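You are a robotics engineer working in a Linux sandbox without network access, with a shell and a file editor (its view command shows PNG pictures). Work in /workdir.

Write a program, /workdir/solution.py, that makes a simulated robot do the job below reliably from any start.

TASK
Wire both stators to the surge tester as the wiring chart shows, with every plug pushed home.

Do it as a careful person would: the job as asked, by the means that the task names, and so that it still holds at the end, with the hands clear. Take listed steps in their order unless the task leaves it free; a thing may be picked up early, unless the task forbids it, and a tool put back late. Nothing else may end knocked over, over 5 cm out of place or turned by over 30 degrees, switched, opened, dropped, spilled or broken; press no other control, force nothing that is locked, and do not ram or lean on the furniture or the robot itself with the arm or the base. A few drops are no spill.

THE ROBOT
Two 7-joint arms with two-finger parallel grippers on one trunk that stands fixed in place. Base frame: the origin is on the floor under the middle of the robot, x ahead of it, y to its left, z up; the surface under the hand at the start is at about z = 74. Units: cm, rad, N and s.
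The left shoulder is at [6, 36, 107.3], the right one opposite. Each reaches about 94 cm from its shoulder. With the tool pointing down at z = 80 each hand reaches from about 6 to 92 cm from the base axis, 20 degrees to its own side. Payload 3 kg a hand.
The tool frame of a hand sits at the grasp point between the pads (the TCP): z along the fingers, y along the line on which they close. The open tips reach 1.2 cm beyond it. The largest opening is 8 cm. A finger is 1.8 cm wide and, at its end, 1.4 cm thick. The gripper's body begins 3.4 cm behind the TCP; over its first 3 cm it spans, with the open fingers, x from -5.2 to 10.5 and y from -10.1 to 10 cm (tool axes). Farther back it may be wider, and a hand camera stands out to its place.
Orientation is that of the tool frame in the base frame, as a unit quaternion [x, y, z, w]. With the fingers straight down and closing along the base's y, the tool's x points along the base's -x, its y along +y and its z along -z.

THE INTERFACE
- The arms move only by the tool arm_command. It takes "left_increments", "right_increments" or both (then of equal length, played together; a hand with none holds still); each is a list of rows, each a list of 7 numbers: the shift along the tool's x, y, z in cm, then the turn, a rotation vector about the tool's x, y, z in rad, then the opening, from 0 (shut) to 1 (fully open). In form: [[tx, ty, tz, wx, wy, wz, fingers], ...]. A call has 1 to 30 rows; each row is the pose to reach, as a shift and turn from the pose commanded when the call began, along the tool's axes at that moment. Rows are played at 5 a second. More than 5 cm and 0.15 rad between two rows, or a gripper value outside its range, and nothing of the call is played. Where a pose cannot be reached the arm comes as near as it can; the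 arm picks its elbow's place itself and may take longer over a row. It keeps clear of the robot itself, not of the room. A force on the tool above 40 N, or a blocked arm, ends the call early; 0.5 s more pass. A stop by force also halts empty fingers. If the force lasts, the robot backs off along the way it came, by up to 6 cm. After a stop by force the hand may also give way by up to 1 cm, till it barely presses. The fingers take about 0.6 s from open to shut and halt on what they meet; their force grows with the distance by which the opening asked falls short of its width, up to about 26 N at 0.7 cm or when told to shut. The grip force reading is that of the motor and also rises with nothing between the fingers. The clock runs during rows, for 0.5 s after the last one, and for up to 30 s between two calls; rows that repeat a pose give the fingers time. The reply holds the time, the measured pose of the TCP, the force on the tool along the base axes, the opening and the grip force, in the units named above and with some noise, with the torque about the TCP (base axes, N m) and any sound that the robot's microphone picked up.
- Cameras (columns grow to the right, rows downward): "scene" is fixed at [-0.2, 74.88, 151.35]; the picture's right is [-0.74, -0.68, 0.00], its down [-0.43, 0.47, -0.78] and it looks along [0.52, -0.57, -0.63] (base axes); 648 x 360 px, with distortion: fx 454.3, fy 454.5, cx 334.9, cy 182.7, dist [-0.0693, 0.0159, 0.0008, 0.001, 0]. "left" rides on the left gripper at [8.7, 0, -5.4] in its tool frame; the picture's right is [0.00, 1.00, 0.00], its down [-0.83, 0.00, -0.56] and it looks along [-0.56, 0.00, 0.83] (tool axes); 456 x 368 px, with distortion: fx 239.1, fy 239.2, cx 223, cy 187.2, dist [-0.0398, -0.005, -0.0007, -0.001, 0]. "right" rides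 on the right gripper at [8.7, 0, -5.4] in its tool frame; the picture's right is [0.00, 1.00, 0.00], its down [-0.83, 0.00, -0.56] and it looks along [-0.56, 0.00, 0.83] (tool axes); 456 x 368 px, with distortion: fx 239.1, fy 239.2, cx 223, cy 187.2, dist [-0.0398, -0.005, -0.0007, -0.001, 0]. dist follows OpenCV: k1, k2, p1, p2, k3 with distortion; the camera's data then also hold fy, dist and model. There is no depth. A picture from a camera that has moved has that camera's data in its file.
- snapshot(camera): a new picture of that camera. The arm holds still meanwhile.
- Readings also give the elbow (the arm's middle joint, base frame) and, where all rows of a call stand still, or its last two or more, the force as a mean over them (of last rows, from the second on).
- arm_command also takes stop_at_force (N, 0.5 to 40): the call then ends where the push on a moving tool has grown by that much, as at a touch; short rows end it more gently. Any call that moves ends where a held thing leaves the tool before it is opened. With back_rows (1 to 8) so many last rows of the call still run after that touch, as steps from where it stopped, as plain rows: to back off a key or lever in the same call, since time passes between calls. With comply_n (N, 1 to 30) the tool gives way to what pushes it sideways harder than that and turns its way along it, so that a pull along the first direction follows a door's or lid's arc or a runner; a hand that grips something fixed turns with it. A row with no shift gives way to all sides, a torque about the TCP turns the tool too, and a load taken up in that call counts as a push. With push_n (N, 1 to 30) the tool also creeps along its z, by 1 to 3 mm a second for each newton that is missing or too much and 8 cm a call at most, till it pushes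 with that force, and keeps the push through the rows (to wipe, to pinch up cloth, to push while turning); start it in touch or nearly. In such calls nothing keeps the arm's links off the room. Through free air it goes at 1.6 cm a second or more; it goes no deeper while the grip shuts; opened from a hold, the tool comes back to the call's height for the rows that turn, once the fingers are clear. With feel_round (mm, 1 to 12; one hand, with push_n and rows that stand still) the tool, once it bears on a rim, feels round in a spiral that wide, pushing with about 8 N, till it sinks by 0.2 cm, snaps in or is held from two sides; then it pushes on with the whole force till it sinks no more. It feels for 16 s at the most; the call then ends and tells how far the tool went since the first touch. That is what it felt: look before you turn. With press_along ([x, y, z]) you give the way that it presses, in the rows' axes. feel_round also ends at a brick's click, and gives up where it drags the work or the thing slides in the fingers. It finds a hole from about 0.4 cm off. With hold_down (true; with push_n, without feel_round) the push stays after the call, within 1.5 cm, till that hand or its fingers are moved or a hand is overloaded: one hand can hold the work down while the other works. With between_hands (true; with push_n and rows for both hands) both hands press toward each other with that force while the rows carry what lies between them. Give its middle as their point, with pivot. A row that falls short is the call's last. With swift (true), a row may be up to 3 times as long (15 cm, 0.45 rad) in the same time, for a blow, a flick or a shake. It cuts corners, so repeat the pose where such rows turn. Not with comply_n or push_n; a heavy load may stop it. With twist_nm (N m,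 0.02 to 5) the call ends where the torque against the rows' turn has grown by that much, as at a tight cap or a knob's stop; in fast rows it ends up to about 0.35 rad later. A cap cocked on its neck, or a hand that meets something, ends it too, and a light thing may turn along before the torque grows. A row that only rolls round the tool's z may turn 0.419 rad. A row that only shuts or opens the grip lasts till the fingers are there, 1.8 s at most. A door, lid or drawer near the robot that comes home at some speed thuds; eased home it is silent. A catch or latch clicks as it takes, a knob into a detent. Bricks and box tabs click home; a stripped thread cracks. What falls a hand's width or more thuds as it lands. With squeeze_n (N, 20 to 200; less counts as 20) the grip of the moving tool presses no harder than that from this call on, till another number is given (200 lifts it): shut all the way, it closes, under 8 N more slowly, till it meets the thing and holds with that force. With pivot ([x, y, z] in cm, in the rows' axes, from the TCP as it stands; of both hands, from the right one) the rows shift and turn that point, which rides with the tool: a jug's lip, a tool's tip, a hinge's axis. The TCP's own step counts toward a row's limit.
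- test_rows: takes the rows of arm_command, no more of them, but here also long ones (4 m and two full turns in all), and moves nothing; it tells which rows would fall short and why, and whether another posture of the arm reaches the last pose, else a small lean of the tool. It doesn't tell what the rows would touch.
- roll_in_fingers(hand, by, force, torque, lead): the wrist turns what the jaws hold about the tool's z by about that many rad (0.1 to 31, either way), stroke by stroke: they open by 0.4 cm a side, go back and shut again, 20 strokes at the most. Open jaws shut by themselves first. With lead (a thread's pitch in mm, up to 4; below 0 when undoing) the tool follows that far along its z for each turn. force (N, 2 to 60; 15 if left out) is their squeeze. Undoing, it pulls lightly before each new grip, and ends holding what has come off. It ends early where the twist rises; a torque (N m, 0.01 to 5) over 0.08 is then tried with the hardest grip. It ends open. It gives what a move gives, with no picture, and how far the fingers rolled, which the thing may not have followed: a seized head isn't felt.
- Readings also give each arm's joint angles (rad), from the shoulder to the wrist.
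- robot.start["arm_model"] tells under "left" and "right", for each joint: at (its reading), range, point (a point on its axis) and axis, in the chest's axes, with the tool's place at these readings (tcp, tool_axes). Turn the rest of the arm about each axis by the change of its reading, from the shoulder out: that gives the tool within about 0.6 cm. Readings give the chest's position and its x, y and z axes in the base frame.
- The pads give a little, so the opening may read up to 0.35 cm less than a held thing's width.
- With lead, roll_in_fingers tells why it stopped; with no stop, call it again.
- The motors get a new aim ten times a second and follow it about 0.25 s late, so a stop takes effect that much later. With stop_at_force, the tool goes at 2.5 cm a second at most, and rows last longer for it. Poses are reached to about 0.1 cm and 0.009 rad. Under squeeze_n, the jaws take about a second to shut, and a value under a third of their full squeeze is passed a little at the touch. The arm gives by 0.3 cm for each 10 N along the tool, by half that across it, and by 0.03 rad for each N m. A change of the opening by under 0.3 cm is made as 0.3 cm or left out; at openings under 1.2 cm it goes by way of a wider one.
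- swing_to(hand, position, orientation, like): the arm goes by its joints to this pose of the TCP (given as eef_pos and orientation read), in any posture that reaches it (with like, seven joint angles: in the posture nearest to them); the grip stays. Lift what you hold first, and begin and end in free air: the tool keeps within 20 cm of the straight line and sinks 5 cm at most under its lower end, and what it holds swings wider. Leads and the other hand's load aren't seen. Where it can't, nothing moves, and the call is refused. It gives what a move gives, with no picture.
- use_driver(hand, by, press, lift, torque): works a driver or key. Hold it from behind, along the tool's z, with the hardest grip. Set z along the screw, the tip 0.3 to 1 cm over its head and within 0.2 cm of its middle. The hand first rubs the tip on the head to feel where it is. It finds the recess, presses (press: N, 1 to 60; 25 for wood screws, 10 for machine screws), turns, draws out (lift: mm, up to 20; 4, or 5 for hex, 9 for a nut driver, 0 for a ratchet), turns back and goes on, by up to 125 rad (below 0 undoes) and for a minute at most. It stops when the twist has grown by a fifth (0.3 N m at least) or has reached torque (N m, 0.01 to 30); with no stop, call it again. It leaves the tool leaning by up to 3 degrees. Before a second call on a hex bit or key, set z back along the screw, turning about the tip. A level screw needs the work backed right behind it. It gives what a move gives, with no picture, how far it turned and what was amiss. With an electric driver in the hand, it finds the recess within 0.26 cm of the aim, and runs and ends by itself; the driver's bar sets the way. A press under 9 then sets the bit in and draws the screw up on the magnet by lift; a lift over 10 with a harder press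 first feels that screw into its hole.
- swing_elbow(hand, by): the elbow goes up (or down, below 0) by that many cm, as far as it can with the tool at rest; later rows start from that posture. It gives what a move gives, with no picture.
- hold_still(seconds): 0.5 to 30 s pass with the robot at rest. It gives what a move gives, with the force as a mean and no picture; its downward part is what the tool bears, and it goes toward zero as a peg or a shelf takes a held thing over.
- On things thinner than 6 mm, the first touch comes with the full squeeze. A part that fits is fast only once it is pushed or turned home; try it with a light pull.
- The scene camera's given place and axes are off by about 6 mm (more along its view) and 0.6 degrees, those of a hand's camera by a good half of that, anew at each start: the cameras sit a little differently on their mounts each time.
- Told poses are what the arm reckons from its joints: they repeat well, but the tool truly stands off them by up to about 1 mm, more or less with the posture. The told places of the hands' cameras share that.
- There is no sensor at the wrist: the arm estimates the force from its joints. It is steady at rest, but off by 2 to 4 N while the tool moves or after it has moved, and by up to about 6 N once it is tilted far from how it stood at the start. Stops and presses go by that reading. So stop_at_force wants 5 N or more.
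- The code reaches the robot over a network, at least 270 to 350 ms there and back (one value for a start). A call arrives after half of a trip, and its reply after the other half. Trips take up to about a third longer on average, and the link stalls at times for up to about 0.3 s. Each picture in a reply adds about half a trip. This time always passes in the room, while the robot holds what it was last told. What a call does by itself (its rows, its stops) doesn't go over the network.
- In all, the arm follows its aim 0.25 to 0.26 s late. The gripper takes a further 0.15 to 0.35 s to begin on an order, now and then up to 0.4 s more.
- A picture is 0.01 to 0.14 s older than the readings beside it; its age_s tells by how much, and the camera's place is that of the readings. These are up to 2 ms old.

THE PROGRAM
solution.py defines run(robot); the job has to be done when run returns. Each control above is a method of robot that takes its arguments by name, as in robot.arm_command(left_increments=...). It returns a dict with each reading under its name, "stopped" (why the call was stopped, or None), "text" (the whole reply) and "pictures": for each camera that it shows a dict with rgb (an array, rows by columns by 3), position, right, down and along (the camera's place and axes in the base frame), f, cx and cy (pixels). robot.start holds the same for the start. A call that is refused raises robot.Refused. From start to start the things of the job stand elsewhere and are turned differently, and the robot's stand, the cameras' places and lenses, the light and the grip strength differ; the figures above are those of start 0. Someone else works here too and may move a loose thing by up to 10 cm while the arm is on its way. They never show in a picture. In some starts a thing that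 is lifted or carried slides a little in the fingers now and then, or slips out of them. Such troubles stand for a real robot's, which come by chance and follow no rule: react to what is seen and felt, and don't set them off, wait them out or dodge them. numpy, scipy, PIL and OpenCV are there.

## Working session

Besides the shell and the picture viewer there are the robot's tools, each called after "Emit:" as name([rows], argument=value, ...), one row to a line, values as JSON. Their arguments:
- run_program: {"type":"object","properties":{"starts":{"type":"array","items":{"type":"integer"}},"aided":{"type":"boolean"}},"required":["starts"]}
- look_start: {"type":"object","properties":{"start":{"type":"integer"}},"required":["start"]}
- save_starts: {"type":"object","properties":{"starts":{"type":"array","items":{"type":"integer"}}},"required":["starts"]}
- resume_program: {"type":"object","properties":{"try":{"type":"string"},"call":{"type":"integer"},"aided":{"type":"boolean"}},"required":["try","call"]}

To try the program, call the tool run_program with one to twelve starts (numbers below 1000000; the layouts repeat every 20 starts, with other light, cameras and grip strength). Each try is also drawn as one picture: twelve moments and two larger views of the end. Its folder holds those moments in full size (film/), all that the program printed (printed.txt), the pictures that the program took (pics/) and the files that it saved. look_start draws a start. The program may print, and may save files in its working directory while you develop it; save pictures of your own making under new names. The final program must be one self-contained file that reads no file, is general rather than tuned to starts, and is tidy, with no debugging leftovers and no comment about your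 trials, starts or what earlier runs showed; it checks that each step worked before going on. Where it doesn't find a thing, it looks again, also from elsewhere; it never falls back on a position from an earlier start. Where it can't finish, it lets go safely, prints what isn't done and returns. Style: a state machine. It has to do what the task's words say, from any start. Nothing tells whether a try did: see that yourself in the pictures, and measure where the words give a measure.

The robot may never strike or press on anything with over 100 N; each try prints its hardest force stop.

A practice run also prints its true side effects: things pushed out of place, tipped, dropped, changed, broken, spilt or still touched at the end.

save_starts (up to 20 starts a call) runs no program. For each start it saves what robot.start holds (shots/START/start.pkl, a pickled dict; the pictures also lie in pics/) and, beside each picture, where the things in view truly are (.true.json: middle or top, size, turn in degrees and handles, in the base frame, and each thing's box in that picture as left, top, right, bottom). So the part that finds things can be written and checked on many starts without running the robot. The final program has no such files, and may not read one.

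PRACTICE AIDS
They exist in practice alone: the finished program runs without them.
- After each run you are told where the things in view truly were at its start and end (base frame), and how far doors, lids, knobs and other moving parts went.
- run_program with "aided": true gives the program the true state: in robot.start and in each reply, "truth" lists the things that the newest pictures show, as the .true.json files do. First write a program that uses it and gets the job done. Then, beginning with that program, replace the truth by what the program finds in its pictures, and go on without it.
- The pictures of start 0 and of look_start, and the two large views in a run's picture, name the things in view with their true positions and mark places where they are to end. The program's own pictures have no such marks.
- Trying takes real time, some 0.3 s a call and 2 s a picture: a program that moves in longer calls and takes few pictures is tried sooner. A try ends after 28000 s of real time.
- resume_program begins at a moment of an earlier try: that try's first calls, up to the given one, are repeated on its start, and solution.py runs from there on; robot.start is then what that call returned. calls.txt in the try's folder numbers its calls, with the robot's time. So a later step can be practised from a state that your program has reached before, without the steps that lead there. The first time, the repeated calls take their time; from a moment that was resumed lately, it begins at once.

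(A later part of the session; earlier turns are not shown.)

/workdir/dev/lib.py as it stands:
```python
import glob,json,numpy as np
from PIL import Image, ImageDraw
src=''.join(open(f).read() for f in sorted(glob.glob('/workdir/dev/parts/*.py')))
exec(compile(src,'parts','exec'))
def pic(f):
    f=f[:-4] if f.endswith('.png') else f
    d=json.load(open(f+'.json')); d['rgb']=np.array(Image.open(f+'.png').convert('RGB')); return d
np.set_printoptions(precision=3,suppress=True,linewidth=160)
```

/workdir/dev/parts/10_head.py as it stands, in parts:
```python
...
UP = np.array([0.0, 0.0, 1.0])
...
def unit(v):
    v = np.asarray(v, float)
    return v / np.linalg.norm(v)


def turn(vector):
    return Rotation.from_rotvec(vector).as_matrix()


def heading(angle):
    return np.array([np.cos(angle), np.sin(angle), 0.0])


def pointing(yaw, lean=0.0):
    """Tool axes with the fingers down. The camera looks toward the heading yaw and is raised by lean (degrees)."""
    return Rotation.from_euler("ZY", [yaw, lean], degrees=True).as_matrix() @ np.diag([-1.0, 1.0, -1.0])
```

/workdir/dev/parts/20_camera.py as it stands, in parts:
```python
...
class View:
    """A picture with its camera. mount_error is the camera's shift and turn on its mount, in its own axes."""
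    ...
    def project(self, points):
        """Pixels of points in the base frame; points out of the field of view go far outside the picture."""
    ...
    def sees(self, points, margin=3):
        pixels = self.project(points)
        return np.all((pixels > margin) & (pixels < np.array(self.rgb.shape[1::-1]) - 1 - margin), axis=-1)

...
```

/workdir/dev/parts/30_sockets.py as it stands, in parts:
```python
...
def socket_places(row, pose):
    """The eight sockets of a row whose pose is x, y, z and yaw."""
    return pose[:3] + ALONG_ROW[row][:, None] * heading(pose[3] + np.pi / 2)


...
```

View /tmp/a.png

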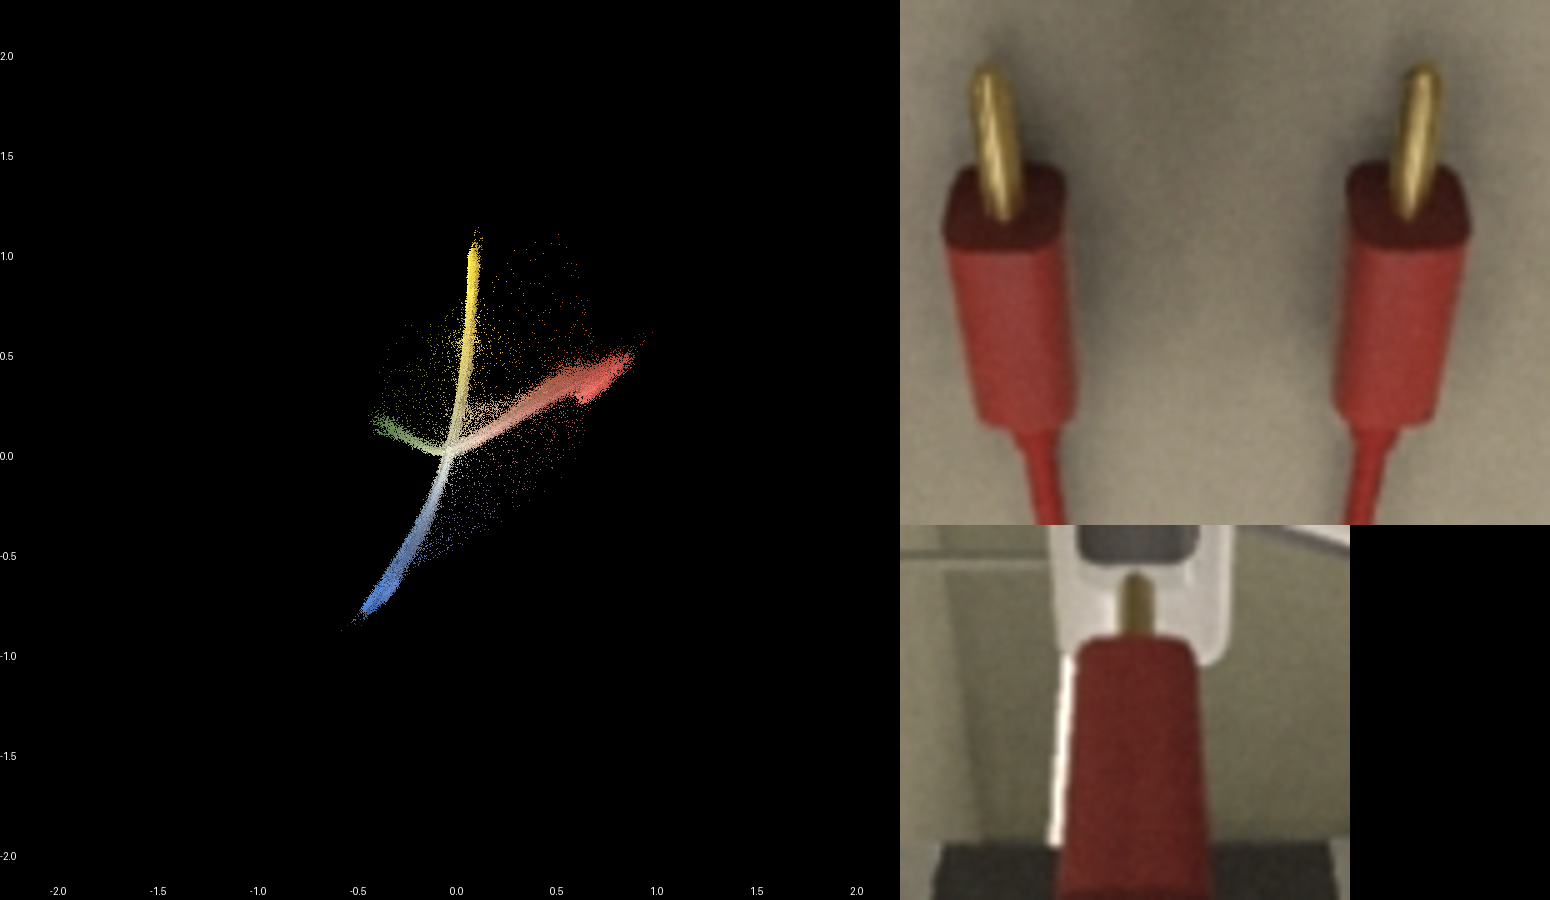

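```bash
cd /workdir; cat >> dev/parts/10_head.py <<'EOF'


def axes_along(z, x):
    """Axes with the given z, and with their x as near as can be to the given one."""
    z = unit(z)
    x = unit(np.asarray(x, float) - z * (z @ x))
    return np.column_stack([x, np.cross(z, x), z])
EOF
cat > dev/parts/40_plugs.py <<'EOF'


# ---------------------------------------------------------------- plugs

BODY_LENGTH, BODY_WIDTH, CORNER, PIN_LENGTH = 3.0, 1.2, 0.33, 1.8
# Each colour's place in the plane of log(red / green) and log(yellow / blue), with white at the origin.
CHROMA = {"red": (0.85, 0.48), "yellow": (0.14, 1.05), "blue": (-0.38, -0.62), "green": (-0.42, 0.26)}


def colour_share(rgb, white, colour):
    """How much pixels are of a lead's colour: about 1 on the lead, and 0 on greys and on the other colours."""
    level = np.log(rgb * (white.mean() / white) + 4)
    a, b = level[..., 0] - level[..., 1], (level[..., 0] + level[..., 1]) / 2 - level[..., 2]
    size = np.hypot(*CHROMA[colour])
    ca, cb = np.array(CHROMA[colour]) / size
    along, across = a * ca + b * cb, np.abs(a * cb - b * ca)
    return np.clip((along - 2 * np.maximum(across - 0.05 - 0.15 * along, 0)) / size, 0, 1).astype(np.float32)


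def body_corners():
    """Points round both ends of a plug's body. Its middle is the origin, and z runs toward the pin."""
    angles = np.radians(np.arange(4)[:, None] * 90 + np.linspace(0, 90, 7))
    middles = np.radians(np.arange(4)[:, None] * 90 + 45)
    reach = (BODY_WIDTH / 2 - CORNER) * np.sqrt(2)
    ring = np.c_[(reach * np.cos(middles) + CORNER * np.cos(angles)).ravel(),
                 (reach * np.sin(middles) + CORNER * np.sin(angles)).ravel()]
    return np.vstack([np.c_[ring, np.full(len(ring), z)] for z in (-BODY_LENGTH / 2, BODY_LENGTH / 2)])


BODY_CORNERS = body_corners()


class Plug:
    """A plug's pose: the middle of its body, and its axes with z toward the pin."""

    def __init__(self, middle, axes, support=0.0):
        self.middle, self.axes, self.support = np.asarray(middle, float), axes, support

    def at(self, local):
        return self.middle + np.asarray(local, float) @ self.axes.T

    def moved(self, change):
        return Plug(self.at(change[:3]), self.axes @ turn(change[3:]))

    def seen_from(self, position, axes):
        return Plug((self.middle - position) @ axes, axes.T @ self.axes, self.support)

    def carried_by(self, position, axes):
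        return Plug(position + axes @ self.middle, axes @ self.axes, self.support)

    @property
    def axis(self):
        return self.axes[:, 2]

    @property
    def tip(self):
        return self.at([0, 0, BODY_LENGTH / 2 + PIN_LENGTH])


def outline(view, plug, count=90):
    """Points of the body's outline in the plug's axes with their outward normals in the picture, but for pin and cord."""
    pixels = view.project(plug.at(BODY_CORNERS))
    hull = cv2.convexHull(pixels.astype(np.float32), returnPoints=False).ravel()
    loop = np.r_[hull, hull[0]]
    sides = np.diff(pixels[loop], axis=0)
    run = np.r_[0, np.cumsum(np.linalg.norm(sides, axis=1))]
    stations = (np.arange(count) + 0.5) / count * run[-1]
    local = np.column_stack([np.interp(stations, run, BODY_CORNERS[loop, k]) for k in range(3)])
    normals = sides[np.searchsorted(run, stations) - 1] @ np.array([[0, -1], [1, 0]])
    normals /= np.linalg.norm(normals, axis=1)[:, None] + 1e-9
    points = view.project(plug.at(local))
    normals *= np.sign(((points - pixels.mean(0)) * normals).sum(1))[:, None]
    scale = view.focal[0] / np.linalg.norm(plug.middle - view.position)
    keep = view.sees(plug.at(local), 6)
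    for ends, radius in (((-1.5, -3.5), 0.36), ((1.5, 3.3), 0.24)):
        stem = view.project(plug.at([[0, 0, z] for z in np.linspace(*ends, 12)]))
        keep &= np.linalg.norm((points + 1.5 * normals)[:, None] - stem, axis=2).min(1) > radius * scale + 1
    return local[keep], normals[keep]


def find_edges(view, share, points, normals, reach):
    """How far along each normal the plug's colour ends, and whether it plainly does so within reach (pixels)."""
    offsets = np.arange(-reach - 3, reach + 3.1, 0.5)
    across = (points[:, None] + normals[:, None] * offsets[None, :, None]).astype(np.float32)
    shares = cv2.remap(share, across[..., 0], across[..., 1], cv2.INTER_LINEAR)
    rgb = cv2.remap(view.rgb, across[..., 0], across[..., 1], cv2.INTER_LINEAR)
    inner = np.arange(6, len(offsets) - 6)
    drop = sum(shares[:, inner - k] - shares[:, inner + k] for k in (1, 2, 3, 4)) / 4
    best = np.argmax(drop - 0.1 * np.abs(offsets[inner]) / reach, axis=1)
    rows = np.arange(len(points))
    window = rgb[rows[:, None], inner[best][:, None] + np.arange(-6, 7)]
    inside, outside = window[:, :3].mean(1), window[:, -3:].mean(1)
    contrast = inside - outside
    cover = ((window[:, 2:-2] - outside[:, None]) * contrast[:, None]).sum(2) / ((contrast ** 2).sum(1) + 1)[:, None]
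    refined = np.clip(cover, -0.2, 1.2).sum(1) * 0.5 - 2.25
    return offsets[inner[best]] + refined, (drop[rows, best] > 0.25) & (np.abs(refined) < 1.5)


def fit_plug(views, shares, guess, spread, reaches=(8, 5, 3, 2, 2)):
    """Fit a plug's outline to pictures. spread is how far it may be from the guess, along and about its own axes."""
    change = np.zeros(6)
    for reach in reaches:
        plug, marks, tried = guess.moved(change), [], 0
        for view, share in zip(views, shares):
            local, normals = outline(view, plug)
            if len(local) < 10:
                return Plug(guess.middle, guess.axes)
            points = view.project(plug.at(local))
            offsets, plain = find_edges(view, share, points, normals, reach)
            marks.append((view, local[plain], normals[plain], (points + normals * offsets[:, None])[plain]))
            tried += len(local)

        def misfit(trial):
            moved = guess.moved(trial)
            return np.concatenate([((view.project(moved.at(local)) - edges) * normals).sum(1)
                                   for view, local, normals, edges in marks])

        for _ in range(3):
            errors = misfit(change)
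            slopes = np.column_stack([(misfit(change + 1e-4 * d) - errors) / 1e-4 for d in np.eye(6)])
            weights = 1 / (1 + (errors / (0.25 * reach)) ** 2) / 0.7 ** 2
            firmness = np.diag(1 / np.square(spread))
            change = change - np.linalg.solve(slopes.T @ (slopes * weights[:, None]) + firmness,
                                              slopes.T @ (errors * weights) + firmness @ change)
    plug = guess.moved(change)
    plug.support = np.exp(-0.5 * (misfit(change) / 0.6) ** 2).sum() / tried
    return plug
EOF
cat >> dev/lib.py <<'EOF'
def draw_plug(v,plug,size=70,zoom=4):
    c=v.project(plug.middle); x0,y0=int(c[0]-size/2),int(c[1]-size/2)
    im=Image.fromarray(v.rgb.astype(np.uint8)).crop((x0,y0,x0+size,y0+size)).resize((size*zoom,)*2,Image.BICUBIC); d=ImageDraw.Draw(im)
    loc,_=outline(v,plug)
    for p in list(v.project(plug.at(loc)))+[v.project(plug.tip)]:
        x,y=(p[0]-x0+.5)*zoom,(p[1]-y0+.5)*zoom; d.ellipse([x-1,y-1,x+1,y+1],fill=(0,255,255))
    return np.array(im)
def sheet(tiles,out,cols):
    h=max(t.shape[0] for t in tiles); w=max(t.shape[1] for t in tiles)
    o=np.zeros((h*((len(tiles)+cols-1)//cols),w*cols,3),np.uint8)
    for k,t in enumerate(tiles): o[k//cols*h:k//cols*h+t.shape[0],k%cols*w:k%cols*w+t.shape[1]]=t
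    Image.fromarray(o).save(out)
ERR0={'left':np.array([-0.032,0.148,0.109,0.0004,0.001,0.003]),'right':np.array([0.051,-0.28,0.533,-0.004,0.002,0.006])}
EOF
cat > /tmp/t.py <<'EOF'
import sys,time; sys.path.insert(0,'dev')
from lib import *
W=np.array([1.06,1.015,.926]); tiles=[]
vs=[View(pic('runs/004_start0/pics/'+n),'left',ERR0['left']) for n in('012_left','022_left')]
sh=[colour_share(v.rgb,W,'red') for v in vs]
for roll in (0,.4,.8,1.2):
    t=time.time()
    p=fit_plug(vs,sh,Plug([53.6,-31.5,92.6],axes_along(-UP,heading(roll))),[1,1,1,.15,.15,.5])
    print(p.middle,p.axis,np.degrees(np.arctan2(p.axes[1,0],p.axes[0,0]))%90,p.support,time.time()-t)
tiles+=[draw_plug(v,p) for v in vs]
vs=[View(pic('runs/002_start0/pics/'+n),'right',ERR0['right']) for n in('020_right','022_right')]
sh=[colour_share(v.rgb,W,'red') for v in vs]
for x in (54,58.1):
    p=fit_plug(vs,sh,Plug([x,-24,74.6],axes_along([0,1,0],UP)),[1,1,1,.15,.15,.5]); print(p.middle,p.axis,p.axes[:,0],p.support)
    tiles+=[draw_plug(v,p,140,2) for v in vs]
sheet(tiles,'/tmp/a.png',6)
EOF
python3 /tmp/t.py
```

```text
[ 53.611 -31.683  92.331] [-0.001  0.031 -1.   ] 10.965999833766588 0.8117597877877971 0.0283811092376709
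[ 53.586 -31.664  92.338] [ 0.009  0.021 -1.   ] 7.7177600754947955 0.7594951550319335 0.025756120681762695
[ 53.582 -31.657  92.328] [ 0.014  0.013 -1.   ] 5.293110134878759 0.765939108159626 0.024464845657348633
[ 53.585 -31.662  92.327] [ 0.013  0.014 -1.   ] 6.240534156386545 0.7671387672785734 0.022085189819335938
[ 54.055 -23.987  74.597] [0.024 0.998 0.064] [ 0.149 -0.067  0.987] 0.8305158748581665
[ 58.085 -23.959  74.654] [-0.017  0.998  0.059] [-0.079 -0.06   0.995] 0.8823154715357096
```

View /tmp/a.png

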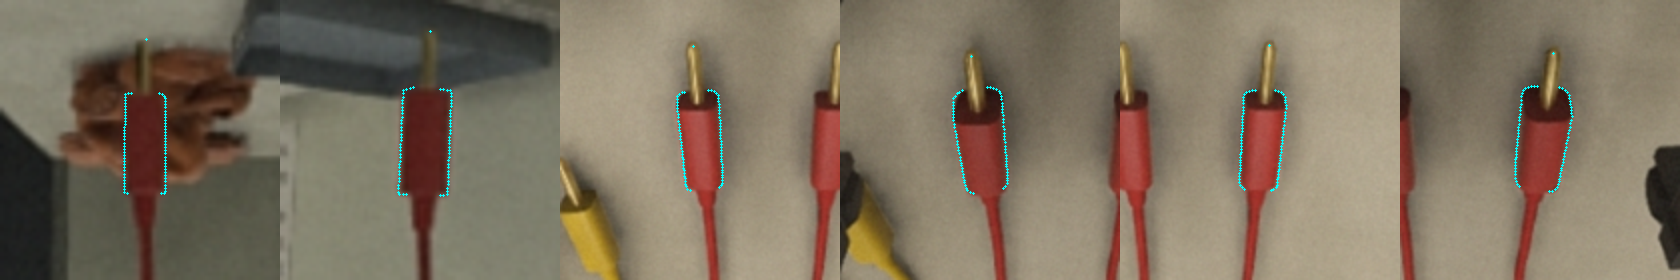

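```bash
cd /workdir; cat > dev/parts/60_arms.py <<'EOF'


# ---------------------------------------------------------------- arms

def split_yaw(hand, axes):
    """The tool's yaw, counted so that it doesn't pass the end of the wrist's range, and the rest of its turn."""
    yaw = np.arctan2(-axes[0, 1], axes[1, 1])
    middle = -SIDE[hand] * np.radians(55)
    yaw = middle + (yaw - middle + np.pi) % (2 * np.pi) - np.pi
    return yaw, turn(-yaw * UP) @ axes


def between(hand, start, end, part):
    """The pose that lies this part of the way from one pose to another."""
    (yaw0, rest0), (yaw1, rest1) = split_yaw(hand, start[1]), split_yaw(hand, end[1])
    rest = rest0 @ turn(part * Rotation.from_matrix(rest0.T @ rest1).as_rotvec())
    return start[0] + part * (end[0] - start[0]), turn((yaw0 + part * (yaw1 - yaw0)) * UP) @ rest


def angle_between(axes, other):
    return Rotation.from_matrix(axes.T @ other).magnitude()


class Arms:
    """Both arms and their cameras."""

    def __init__(self, robot):
        self.robot, self.reading = robot, robot.start
        self.opening = {hand: robot.start[f"{hand}_gripper_width"] for hand in HANDS}
        self.mount_error = {hand: np.zeros(6) for hand in HANDS}
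        self.mount = {}
        for hand in HANDS:
            (position, axes), (place, look) = self.pose(hand), View(robot.start["pictures"][hand]).told
            self.mount[hand] = (place - position) @ axes, axes.T @ look

    def pose(self, hand):
        return (np.array(self.reading[f"{hand}_eef_pos"]),
                Rotation.from_quat(self.reading[f"{hand}_orientation"]).as_matrix())

    def force(self, hand):
        return np.array(self.reading[f"{hand}_contact_force"])

    def width(self, hand):
        return self.reading[f"{hand}_gripper_width"]

    def look(self, hand):
        return View(self.robot.snapshot(camera=hand)["pictures"][hand], hand, self.mount_error[hand])

    def pose_at(self, view):
        """The tool's pose when its camera took a picture."""
        (place, look), (offset, mounted) = view.told, self.mount[view.hand]
        axes = look @ mounted.T
        return place - axes @ offset, axes

    def row(self, hand, pose):
        position, axes = self.pose(hand)
        return [*((pose[0] - position) @ axes), *Rotation.from_matrix(axes.T @ pose[1]).as_rotvec(),
                float(np.clip(self.opening[hand] / 8, 0, 1))]

    def move(self, step=4.5, **paths):
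        """Lead one hand or both through lists of poses, leg by leg in step. Returns why it stopped early, or None."""
        options = {name: paths.pop(name) for name in list(paths) if name not in HANDS}
        last, track = {hand: self.pose(hand) for hand in paths}, []
        for leg in range(max(map(len, paths.values()))):
            goal = {hand: path[min(leg, len(path) - 1)] for hand, path in paths.items()}
            count = max(self.rows_needed(hand, last[hand], goal[hand], step) for hand in paths)
            track += [{hand: between(hand, last[hand], goal[hand], (k + 1) / count) for hand in paths}
                      for k in range(count)]
            last = goal
        while track:
            rows = {hand: np.array([self.row(hand, poses[hand]) for poses in track[:30]]) for hand in paths}
            turns = np.max([np.linalg.norm(np.diff(r[:, 3:6], axis=0), axis=1) for r in rows.values()], axis=0)
            count = 1 + int(np.argmax(np.r_[turns, 1] > 0.148))
            self.reading = self.robot.arm_command(
                **{f"{hand}_increments": r[:count].tolist() for hand, r in rows.items()}, **options)
            track = track[count:]
            if self.reading["stopped"]:
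                return self.reading["stopped"]
            if track and any(self.is_off(hand, poses, 0.4, 0.012) for hand, poses in self.aims(rows, count)):
                pass
        return None

    @staticmethod
    def rows_needed(hand, start, end, step):
        turning = angle_between(start[1], between(hand, start, end, 0.1)[1]) * 10
        return max(1, int(np.ceil(max(np.linalg.norm(end[0] - start[0]) / step, turning / 0.13))))

    def grip(self, hand, opening):
        self.opening[hand] = opening
        return self.move(**{hand: [self.pose(hand)]})
EOF
python3 - <<'EOF'
s=open('dev/parts/60_arms.py').read()
s=s.replace('''            if track and any(self.is_off(hand, poses, 0.4, 0.012) for hand, poses in self.aims(rows, count)):
                pass
''','')
open('dev/parts/60_arms.py','w').write(s)
EOF
cat >> dev/parts/40_plugs.py <<'EOF'


def thick_spots(share, least):
    """The middles of the patches of a colour that are at least so many pixels in radius, with their radii."""
    radius = cv2.distanceTransform((share > 0.45).astype(np.uint8), cv2.DIST_L2, 5)
    spots = []
    while radius.max() >= least and len(spots) < 6:
        peak = np.unravel_index(np.argmax(radius), radius.shape)
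        labels, _ = ndimage.label(radius > 0.7 * radius[peak])
        core = labels == labels[peak]
        spots.append((np.array(ndimage.center_of_mass(core))[::-1], radius[peak]))
        radius[ndimage.distance_transform_edt(~core) < 1.2 * radius[peak]] = 0
    return spots


def find_hanging(views, white, colour, near, within):
    """The plug that hangs pin down within some distance of a place, or None."""
    shares = [colour_share(view.rgb, white, colour) for view in views]
    view, best = views[-1], None
    scale = view.focal[0] / np.linalg.norm(near - view.position)
    for pixel, radius in thick_spots(shares[-1], 0.3 * scale):
        ray = view.ray(pixel)
        middle = view.position + ray * view.focal[0] * 0.64 / radius / (ray @ view.axes[:, 2])
        if np.linalg.norm(middle - near) > within + 3:
            continue
        for roll in (0, np.pi / 4):
            plug = Plug(middle, axes_along(-UP, heading(roll)))
            plug = fit_plug(views[-1:], shares[-1:], plug, [2, 2, 2, 0.1, 0.1, 0.4])
            if len(views) > 1:
                plug = fit_plug(views, shares, plug, [2, 2, 2, 0.15, 0.15, 0.4], (14, 10, 6, 3, 2, 2))
            if np.linalg.norm(plug.middle - near) < within and plug.support > (best.support if best else 0.4):
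                best = plug
    return best
EOF
cat > dev/exp1.py <<'EOF'

def tr(r):
    return [(t['name'][0],t['centre'],t['tilt']) for t in r.get('truth',[]) if 'tilt' in t and t['centre'][2]>76]
def st(A,h,tag=''):
    r=A.reading; print(tag,h[0],r['t'],r[h+'_eef_pos'],r[h+'_contact_force'],r[h+'_gripper_width'],r[h+'_joint angles'],(r['stopped'] or '')[:60])
W=np.array([1.06,1.015,.926])
ROWS={'left':{'tester':np.array([59.056,0.032,78.92,0.0045]),'fixture':np.array([51.105,-1.035,79.92,0.005])},
      'right':{'tester':np.array([59.069,0.063,79.1,0.0045]),'fixture':np.array([51.117,-1.007,80.09,0.005])}}
LEAN=28
def take(A,h,near,colour='red'):
    s=SIDE[h]; R=pointing(180,LEAN); A.opening[h]=6
    A.move(**{h:[(near+[-16,s*16,8],pointing(-s*150,LEAN)),(near+[-13,s*6,3],pointing(-s*170,LEAN+20))]}); st(A,h,'look1')
    v1=A.look(h); p=find_hanging([v1],W,colour,near,10); print('1',p.middle,p.axis,p.support)
    A.move(**{h:[(p.middle+[-5,s*7,2],R)]}); v2=A.look(h)
    p=find_hanging([v1,v2],W,colour,p.middle,4); print('2',p.middle,p.axis,p.support,np.degrees(np.arctan2(p.axes[1,0],p.axes[0,0]))%90,tr(A.reading))
    R=turn(np.cross(-UP,p.axis))@R
    g=p.at([0,0,-0.8])-0.3*R[:,2]
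    A.move(**{h:[(g+[-5,s*2.2,1],R),(g+[0,s*2.2,0],R),(g+[0,s*.5,0],R)]},step=2)
    v3=A.look(h); q=fit_plug([v3],[colour_share(v3.rgb,W,colour)],p,[.3,.3,.1,.05,.05,.3]); print('3',q.middle,q.axis,q.support,tr(A.reading))
    A.grip(h,0); st(A,h,'grip')
    v4=A.look(h); q=Plug(q.middle-R[:,1]*((q.middle-A.pose(h)[0])@R[:,1]),q.axes)
    q=fit_plug([v4],[colour_share(v4.rgb,W,colour)],q,[.3,.3,.1,.05,.05,.3]); print('4',q.middle,q.axis,q.support,tr(A.reading))
    q=q.seen_from(*A.pose_at(v4)); print('in hand',q.middle,q.axis)
    return q
def pose_for(q,tip):
    R=pointing(180,LEAN); a=R@q.axis; R=turn(np.cross(a,-UP))@R
    return tip-R@q.tip,R
def run(robot):
    np.set_printoptions(precision=3,suppress=True)
    A=Arms(robot); A.mount_error={'left':np.array([-0.032,0.148,0.109,0.0004,0.001,0.003]),'right':np.array([0.051,-0.28,0.533,-0.004,0.002,0.006])}
    print(A.mount)
    R=pointing(90); A.opening['right']=2.4
    P=lambda *a:np.array(a,float)
    A.move(right=[(P(58.1,-24.7,95),R),(P(58.1,-24.7,78),R)],left=[(P(42,25,112),pointing(-120,LEAN))])
    A.move(right=[(P(58.1,-24.7,75.35),R)],step=1); A.grip('right',0)
    A.move(right=[(P(57,-30,90),R),(P(55,-28,120),pointing(90,-40)),(P(50,-14,139),pointing(90,-80))],step=3); st(A,'right','hang')
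    held={}
    held['left']=take(A,'left',P(50,-14,100.5))
    A.move(left=[(P(50,-4,116),pointing(180,LEAN)),(P(48,2,133),pointing(180,LEAN))],right=[(P(50,-22,139),pointing(90,-80)),(P(50,-16,133),pointing(90,-80))],step=3); st(A,'left','up');st(A,'right','up')
    A.look('left'); robot.snapshot(camera='scene')
    A.grip('right',5); print(tr(A.reading))
    A.move(right=[(P(46,-24,130),pointing(90,-70))]); print(tr(A.reading))
    held['right']=take(A,'right',P(50,-3,103))
    T2=socket_places('tester',ROWS['left']['tester'])[1]; BU=socket_places('fixture',ROWS['right']['fixture'])[4]
    A.move(left=[(P(50,14,120),pointing(180,LEAN)),pose_for(held['left'],T2+[0,0,18])],right=[A.pose('right'),pose_for(held['right'],T2+[0,-24,18])],step=3)
    robot.snapshot(camera='scene')
    A.move(left=[pose_for(held['left'],T2+[0,0,1.0])],right=[pose_for(held['right'],T2+[-2,-24,10])],step=3)
    for h,S in (('left',T2),('right',BU)):
        if h=='right':
            A.move(right=[pose_for(held[h],S+[0,0,12]),pose_for(held[h],S+[0,0,1.0])],step=3)
        v=A.look(h); q=fit_plug([v],[colour_share(v.rgb,W,'red')],held[h].carried_by(*A.pose_at(v)),[.3,.3,.1,.05,.05,.3]); print('hover',q.tip-S,q.axis,q.support,tr(A.reading))
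        robot.snapshot(camera='scene')
        held[h]=q.seen_from(*A.pose_at(v))
        for d in (0.3,-0.1,-0.4,-0.7,-1.0,-1.3,-1.6,-1.9,-2.2,-2.5):
            g=pose_for(held[h],S+[0,0,d]); A.move(**{h:[g]}); 
            print(d,held[h].carried_by(*A.pose(h)).tip-S,A.force(h),tr(A.reading),A.reading['text'].split('chest axes')[1][60:],A.reading['stopped'])
            if A.force(h)[2]>25: break
        A.look(h)
        A.grip(h,2.2); p,R=A.pose(h)
        A.move(**{h:[(p-4*R[:,2],R),(p+[-10,0,15],R),(p+[-10,SIDE[h]*20,22],R)]},step=3); print(tr(A.reading))
    A.look('right');robot.snapshot(camera='scene')
EOF
cat dev/parts/*.py dev/exp1.py > solution.py
```

```text
(no output)
```

Emit:
run_program(starts=[0], aided=true)

```text
start 0: the program crashed; ended at 39 s after 19 calls; force stops 0; side effects: surge plug1a is still touched; surge plug1b does not stay where it was left; picture: runs/007_start0/film.png
truly, at the start (base frame, cm): red test lead middle [33.2, 33.9, 74.3]; red plug middle [36.8, 22.9, 74.6], turned 128.0 degrees; red plug middle [40.3, 24.7, 74.6], turned 133.0 degrees; red test lead middle [56.0, -35.0, 74.3]; red plug middle [54.0, -23.6, 74.6], turned 92.0 degrees; red plug middle [58.1, -23.6, 74.6], turned 93.0 degrees; yellow test lead middle [49.2, -39.1, 74.3]; yellow plug middle [46.7, -27.8, 74.6], turned 154.0 degrees; yellow plug middle [49.7, -27.5, 74.6], turned 97.0 degrees; yellow test lead middle [63.1, 32.5, 74.3]; yellow plug middle [61.3, 21.0, 74.6], turned 96.0 degrees; yellow plug middle [65.3, 21.1, 74.6], turned 88.0 degrees; blue test lead middle [72.8, -32.7, 74.3]; blue plug middle [68.2, -22.0, 74.6], turned 97.0 degrees; blue plug middle [72.1, -21.1, 74.6], turned 108.0 degrees; blue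 test lead middle [47.6, 33.0, 74.3]
truly, at the end (base frame, cm): red test lead middle [33.2, 33.9, 74.3]; red plug middle [36.8, 22.9, 74.6], turned 128.0 degrees; red plug middle [40.3, 24.7, 74.6], turned 133.0 degrees; red test lead middle [51.9, -0.4, 122.2]; red plug middle [48.6, 2.1, 131.4], turned 86.0 degrees; red plug middle [54.2, -3.2, 102.7], turned -34.0 degrees; yellow test lead middle [49.2, -39.1, 74.3]; yellow plug middle [46.7, -27.8, 74.6], turned 154.0 degrees; yellow plug middle [49.7, -27.5, 74.6], turned 97.0 degrees; yellow test lead middle [63.1, 32.5, 74.3]; yellow plug middle [61.3, 21.0, 74.6], turned 96.0 degrees; yellow plug middle [65.3, 21.1, 74.6], turned 88.0 degrees; blue test lead middle [72.8, -32.7, 74.3]; blue plug middle [68.2, -22.0, 74.6], turned 97.0 degrees; blue plug middle [72.1, -21.1, 74.6], turned 108.0 degrees; blue test lead middle [47.6, 33.0, 74.3]
{'left': (array([ 8.65,  0.01, -5.26]), array([[-0.   , -0.827, -0.562],
       [ 1.   , -0.   , -0.   ],
       [ 0.   , -0.562,  0.827]])), 'right': (array([ 8.669, -0.02 , -5.407]), array([[ 0.   , -0.827, -0.562],
       [ 1.   , -0.001,  0.001],
       [-0.001, -0.562,  0.827]]))}
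hang r 13.8 [49.97, -13.75, 138.96] [-3.1, 6.0, 3.1] 1.13 [0.07, -0.377, -0.009, 2.061, 1.398, 1.484, -1.672] 
look1 l 17.4 [37.1, -7.88, 103.51] [-1.9, 0.8, -0.4] 6.01 [0.382, -0.033, 0.763, 2.309, -1.063, 0.942, -1.117] 
1 [ 49.58  -13.22   99.778] [-0.025  0.067 -0.997] 0.9410176892266556
2 [ 49.332 -13.122 100.555] [-0.05   0.112 -0.992] 0.4579196551776235 83.59906041800976 [('r', [49.3, -13.6, 99.9], 3), ('r', [50.0, -12.9, 139.8], 169)]
3 [ 49.332 -13.122 100.555] [-0.05   0.112 -0.992] 0.0 [('r', [50.1, -13.9, 99.9], 6), ('r', [50.0, -12.8, 139.8], 169)]
grip l 25.3 [49.24, -12.72, 101.65] [-1.3, 0.8, 0.1] 1.13 [0.375, 0.347, 0.611, 1.871, -0.787, 0.953, -1.765] 
4 [ 49.683 -12.572 100.359] [-0.021  0.102 -0.995] 0.6240547804816724 [('r', [49.7, -12.6, 100.1], 6), ('r', [50.0, -12.9, 139.9], 169)]
in hand [-0.137  0.014  1.346] [-0.447  0.013  0.894]
up l 29.4 [48.04, 2.12, 132.93] [-2.1, 0.1, -0.4] 1.13 [0.175, -0.298, 0.504, 1.826, -0.166, 1.194, -2.426] 
up r 29.4 [50.02, -15.93, 133.01] [-2.4, 5.8, 3.9] 1.13 [0.068, -0.372, -0.054, 2.183, 1.388, 1.51, -1.801] 
[('r', [48.5, 2.1, 131.4], 2), ('r', [50.4, 15.6, 106.9], 32)]
[('r', [48.6, 2.1, 131.4], 2), ('r', [53.1, -6.2, 103.1], 16)]
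look1 r 38.0 [36.92, -8.94, 106.05] [1.7, 1.3, 1.7] 6.01 [0.024, -0.855, 0.927, 2.859, -0.157, 0.417, -1.937] 
Traceback (most recent call last):
  File "solution.py", line 459, in run
    held['right']=take(A,'right',P(50,-3,103))
                  ~~~~^^^^^^^^^^^^^^^^^^^^^^^^
  File "solution.py", line 429, in take
    v1=A.look(h); p=find_hanging([v1],W,colour,near,10); print('1',p.middle,p.axis,p.support)
                                                                   ^^^^^^^^
AttributeError: 'NoneType' object has no attribute 'middle'
```

```bash
cd /workdir; ls; ls dev dev/parts runs runs/007_start0 runs/007_start0/pics; cat dev/parts/10_head.py dev/parts/20_camera.py dev/parts/30_sockets.py
```

```text
dev
pics
runs
shots
solution.py
start0
dev:
base.py
cam.py
exp1.py
kin.py
lib.py
mont.py
parts

dev/parts:
10_head.py
20_camera.py
30_sockets.py
40_plugs.py
60_arms.py

runs:
002_start0
003_start0
004_start0
005_start0
005_start1
005_start10
005_start11
005_start2
005_start3
005_start4
005_start5
005_start6
005_start7
005_start8
005_start9
006_start0
007_start0

runs/007_start0:
calls.txt
film
film.png
pics
printed.txt
solution.py

runs/007_start0/pics:
000_left.json
000_left.png
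000_right.json
000_right.png
000_scene.json
000_scene.png
008_left.json
008_left.png
011_left.json
011_left.png
013_left.json
013_left.png
016_left.json
016_left.png
018_left.json
018_left.png
019_scene.json
019_scene.png
024_right.json
024_right.png
"""Wire two stators to the surge tester as the wiring chart shows."""
import cv2
import numpy as np
from scipy import ndimage
from scipy.optimize import least_squares
from scipy.spatial.transform import Rotation

UP = np.array([0.0, 0.0, 1.0])
HANDS = ("left", "right")
SIDE = {"left": 1, "right": -1}
OTHER = {"left": "right", "right": "left"}
COLOURS = ("red", "yellow", "blue", "green")

TABLE_Z = 74.0
# Sockets from left to right: their names, their places along the row and the row's height over the table.
SOCKETS = {"tester": tuple("12345678"), "fixture": ("AU", "AV", "AW", "AE", "BU", "BV", "BW", "BE")}
ALONG_ROW = {"tester": 3.8 * (3.5 - np.arange(8)),
             "fixture": np.array([13.9, 10.1, 6.3, 2.5, -2.5, -6.3, -10.1, -13.9])}
ROW_HEIGHT = {"tester": 5.0, "fixture": 6.0}
RING_RADII = {"tester": (0.47, 0.85), "fixture": (0.46, 0.9)}


def unit(v):
    v = np.asarray(v, float)
    return v / np.linalg.norm(v)


def turn(vector):
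    return Rotation.from_rotvec(vector).as_matrix()


def heading(angle):
    return np.array([np.cos(angle), np.sin(angle), 0.0])


def pointing(yaw, lean=0.0):
    """Tool axes with the fingers down. The camera looks toward the heading yaw and is raised by lean (degrees)."""
    return Rotation.from_euler("ZY", [yaw, lean], degrees=True).as_matrix() @ np.diag([-1.0, 1.0, -1.0])


def axes_along(z, x):
    """Axes with the given z, and with their x as near as can be to the given one."""
    z = unit(z)
    x = unit(np.asarray(x, float) - z * (z @ x))
    return np.column_stack([x, np.cross(z, x), z])


# ---------------------------------------------------------------- cameras

class View:
    """A picture with its camera. mount_error is the camera's shift and turn on its mount, in its own axes."""

    def __init__(self, picture, hand=None, mount_error=np.zeros(6)):
        self.hand = hand
        self.rgb = np.asarray(picture["rgb"], np.float32)
        u, _, vt = np.linalg.svd(np.column_stack([picture["right"], picture["down"], picture["along"]]))
        self.told = np.array(picture["position"], float), u @ vt
        self.focal = np.array([picture["f"], picture.get("fy", picture["f"])])
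        self.centre = np.array([picture["cx"], picture["cy"]])
        self.dist = np.array(picture.get("dist", np.zeros(5)), float)
        self.correct(mount_error)

    def correct(self, mount_error):
        position, axes = self.told
        self.position, self.axes = position + axes @ mount_error[:3], axes @ turn(mount_error[3:])

    def project(self, points):
        """Pixels of points in the base frame; points out of the field of view go far outside the picture."""
        local = (np.asarray(points, float) - self.position) @ self.axes
        depth = np.maximum(local[..., 2], 1e-3)
        x, y = local[..., 0] / depth, local[..., 1] / depth
        r2 = np.minimum(x * x + y * y, 2.5)
        k1, k2, p1, p2, k3 = self.dist
        gain = 1 + r2 * (k1 + r2 * (k2 + r2 * k3))
        u = x * gain + 2 * p1 * x * y + p2 * (r2 + 2 * x * x)
        v = y * gain + p1 * (r2 + 2 * y * y) + 2 * p2 * x * y
        return np.clip(np.stack([u, v], -1) * self.focal + self.centre, -5000, 5000)

    def ray(self, pixels):
        pixels = np.asarray(pixels, float)
        matrix = np.array([[self.focal[0], 0, self.centre[0]], [0, self.focal[1], self.centre[1]], [0, 0, 1]])
        flat = cv2.undistortPoints(pixels.reshape(-1, 1, 2), matrix, self.dist).reshape(-1, 2)
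        rays = np.c_[flat, np.ones(len(flat))] @ self.axes.T
        return (rays / np.linalg.norm(rays, axis=1)[:, None]).reshape(pixels.shape[:-1] + (3,))

    def at_height(self, pixels, z):
        rays = self.ray(pixels)
        return self.position + rays * ((z - self.position[2]) / rays[..., 2])[..., None]

    def sees(self, points, margin=3):
        pixels = self.project(points)
        return np.all((pixels > margin) & (pixels < np.array(self.rgb.shape[1::-1]) - 1 - margin), axis=-1)

    def sample(self, points, image=None):
        """The picture's values at a two-dimensional array of points."""
        pixels = self.project(points).astype(np.float32)
        return cv2.remap(self.rgb if image is None else image, pixels[..., 0], pixels[..., 1], cv2.INTER_LINEAR)


def level_grid(centre, half_x, half_y, step):
    """Points of a level rectangle, indexed by x, then y."""
    nx, ny = int(round(half_x / step)), int(round(half_y / step))
    x, y = np.meshgrid(np.arange(-nx, nx + 1) * step, np.arange(-ny, ny + 1) * step, indexing="ij")
    return np.asarray(centre, float) + np.stack([x, y, np.zeros_like(x)], -1)


# ---------------------------------------------------------------- sockets

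RING_TINT = {"dark": (-1, -1, -1), "red": (1, -1, 0), "yellow": (0.5, 0.5, -1), "blue": (-1, 0, 1), "green": (-1, 1, 0)}


def socket_places(row, pose):
    """The eight sockets of a row whose pose is x, y, z and yaw."""
    return pose[:3] + ALONG_ROW[row][:, None] * heading(pose[3] + np.pi / 2)


def ring_tint(row, index):
    return "dark" if row == "tester" else COLOURS[index % 4]


def ring_match(image, row, tint, step):
    """How much a view from above looks like a socket's ring around each of its points, from -1 to 1."""
    inner, outer = RING_RADII[row]
    radius = np.linalg.norm(level_grid(np.zeros(3), 1.3, 1.3, step), axis=-1)
    soft = max(step, 0.12)
    ring = np.clip((outer - radius) / soft + 0.5, 0, 1) * np.clip((radius - inner) / soft + 0.5, 0, 1)
    weight = ((radius < 1.3) & (radius > 0.3)).astype(np.float32)
    ring = ((ring - (ring * weight).sum() / weight.sum()) * weight).astype(np.float32)
    value = image @ np.float32(RING_TINT[tint])
    total = cv2.filter2D(value, -1, weight)
    spread = cv2.filter2D(value * value, -1, weight) - total * total / weight.sum()
    return cv2.filter2D(value, -1, ring) / np.sqrt((np.maximum(spread, 0) + 9 * weight.sum()) * (ring * ring).sum())


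def search_row(view, row):
    """The best fitting pose of a row of sockets anywhere in a picture, and how well it fits."""
    step = 0.15
    z = TABLE_Z + ROW_HEIGHT[row]
    grid = level_grid(view.at_height(view.centre, z), 30, 36, step)
    image = view.sample(grid)
    match = {tint: cv2.dilate(ring_match(image, row, tint, step), np.ones((3, 3))) * view.sees(grid, 8)
             for tint in {ring_tint(row, k) for k in range(8)}}
    best = (-1.0, None)
    for yaw in np.radians(np.arange(-45, 45.1, 0.75)):
        score = 0
        for k, offset in enumerate(socket_places(row, np.array([0, 0, 0, yaw]))):
            shift = np.float32([[1, 0, -round(offset[1] / step)], [0, 1, -round(offset[0] / step)]])
            score = score + cv2.warpAffine(match[ring_tint(row, k)], shift, grid.shape[1::-1], flags=cv2.INTER_NEAREST)
        peak = np.unravel_index(np.argmax(score), score.shape)
        if score[peak] / 8 > best[0]:
            best = (score[peak] / 8, np.r_[grid[peak], yaw])
    return best[1], best[0]


def find_rings(view, row, pose, reach, least=0.78):
    """The pixels of those rings of a row that show within reach of their expected places, by socket index."""
    step, found = 0.06, {}
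    for k, place in enumerate(socket_places(row, pose)):
        if not view.sees(level_grid(place, 1.3, 1.3, 1.3)).all():
            continue
        grid = level_grid(place, reach + 1.4, reach + 1.4, step)
        match = ring_match(view.sample(grid), row, ring_tint(row, k), step)
        near = np.linalg.norm(grid - place, axis=-1) <= reach
        i, j = np.unravel_index(np.argmax(np.where(near, match, -1)), match.shape)
        if match[i, j] >= max(least, match[i - 1:i + 2, j - 1:j + 2].max()):
            shift = [0.5 * (a - c) / (a - 2 * b + c) for a, b, c in (match[i - 1:i + 2, j], match[i, j - 1:j + 2])]
            found[k] = view.project(grid[i, j] + step * np.r_[shift, 0])
    return found
```

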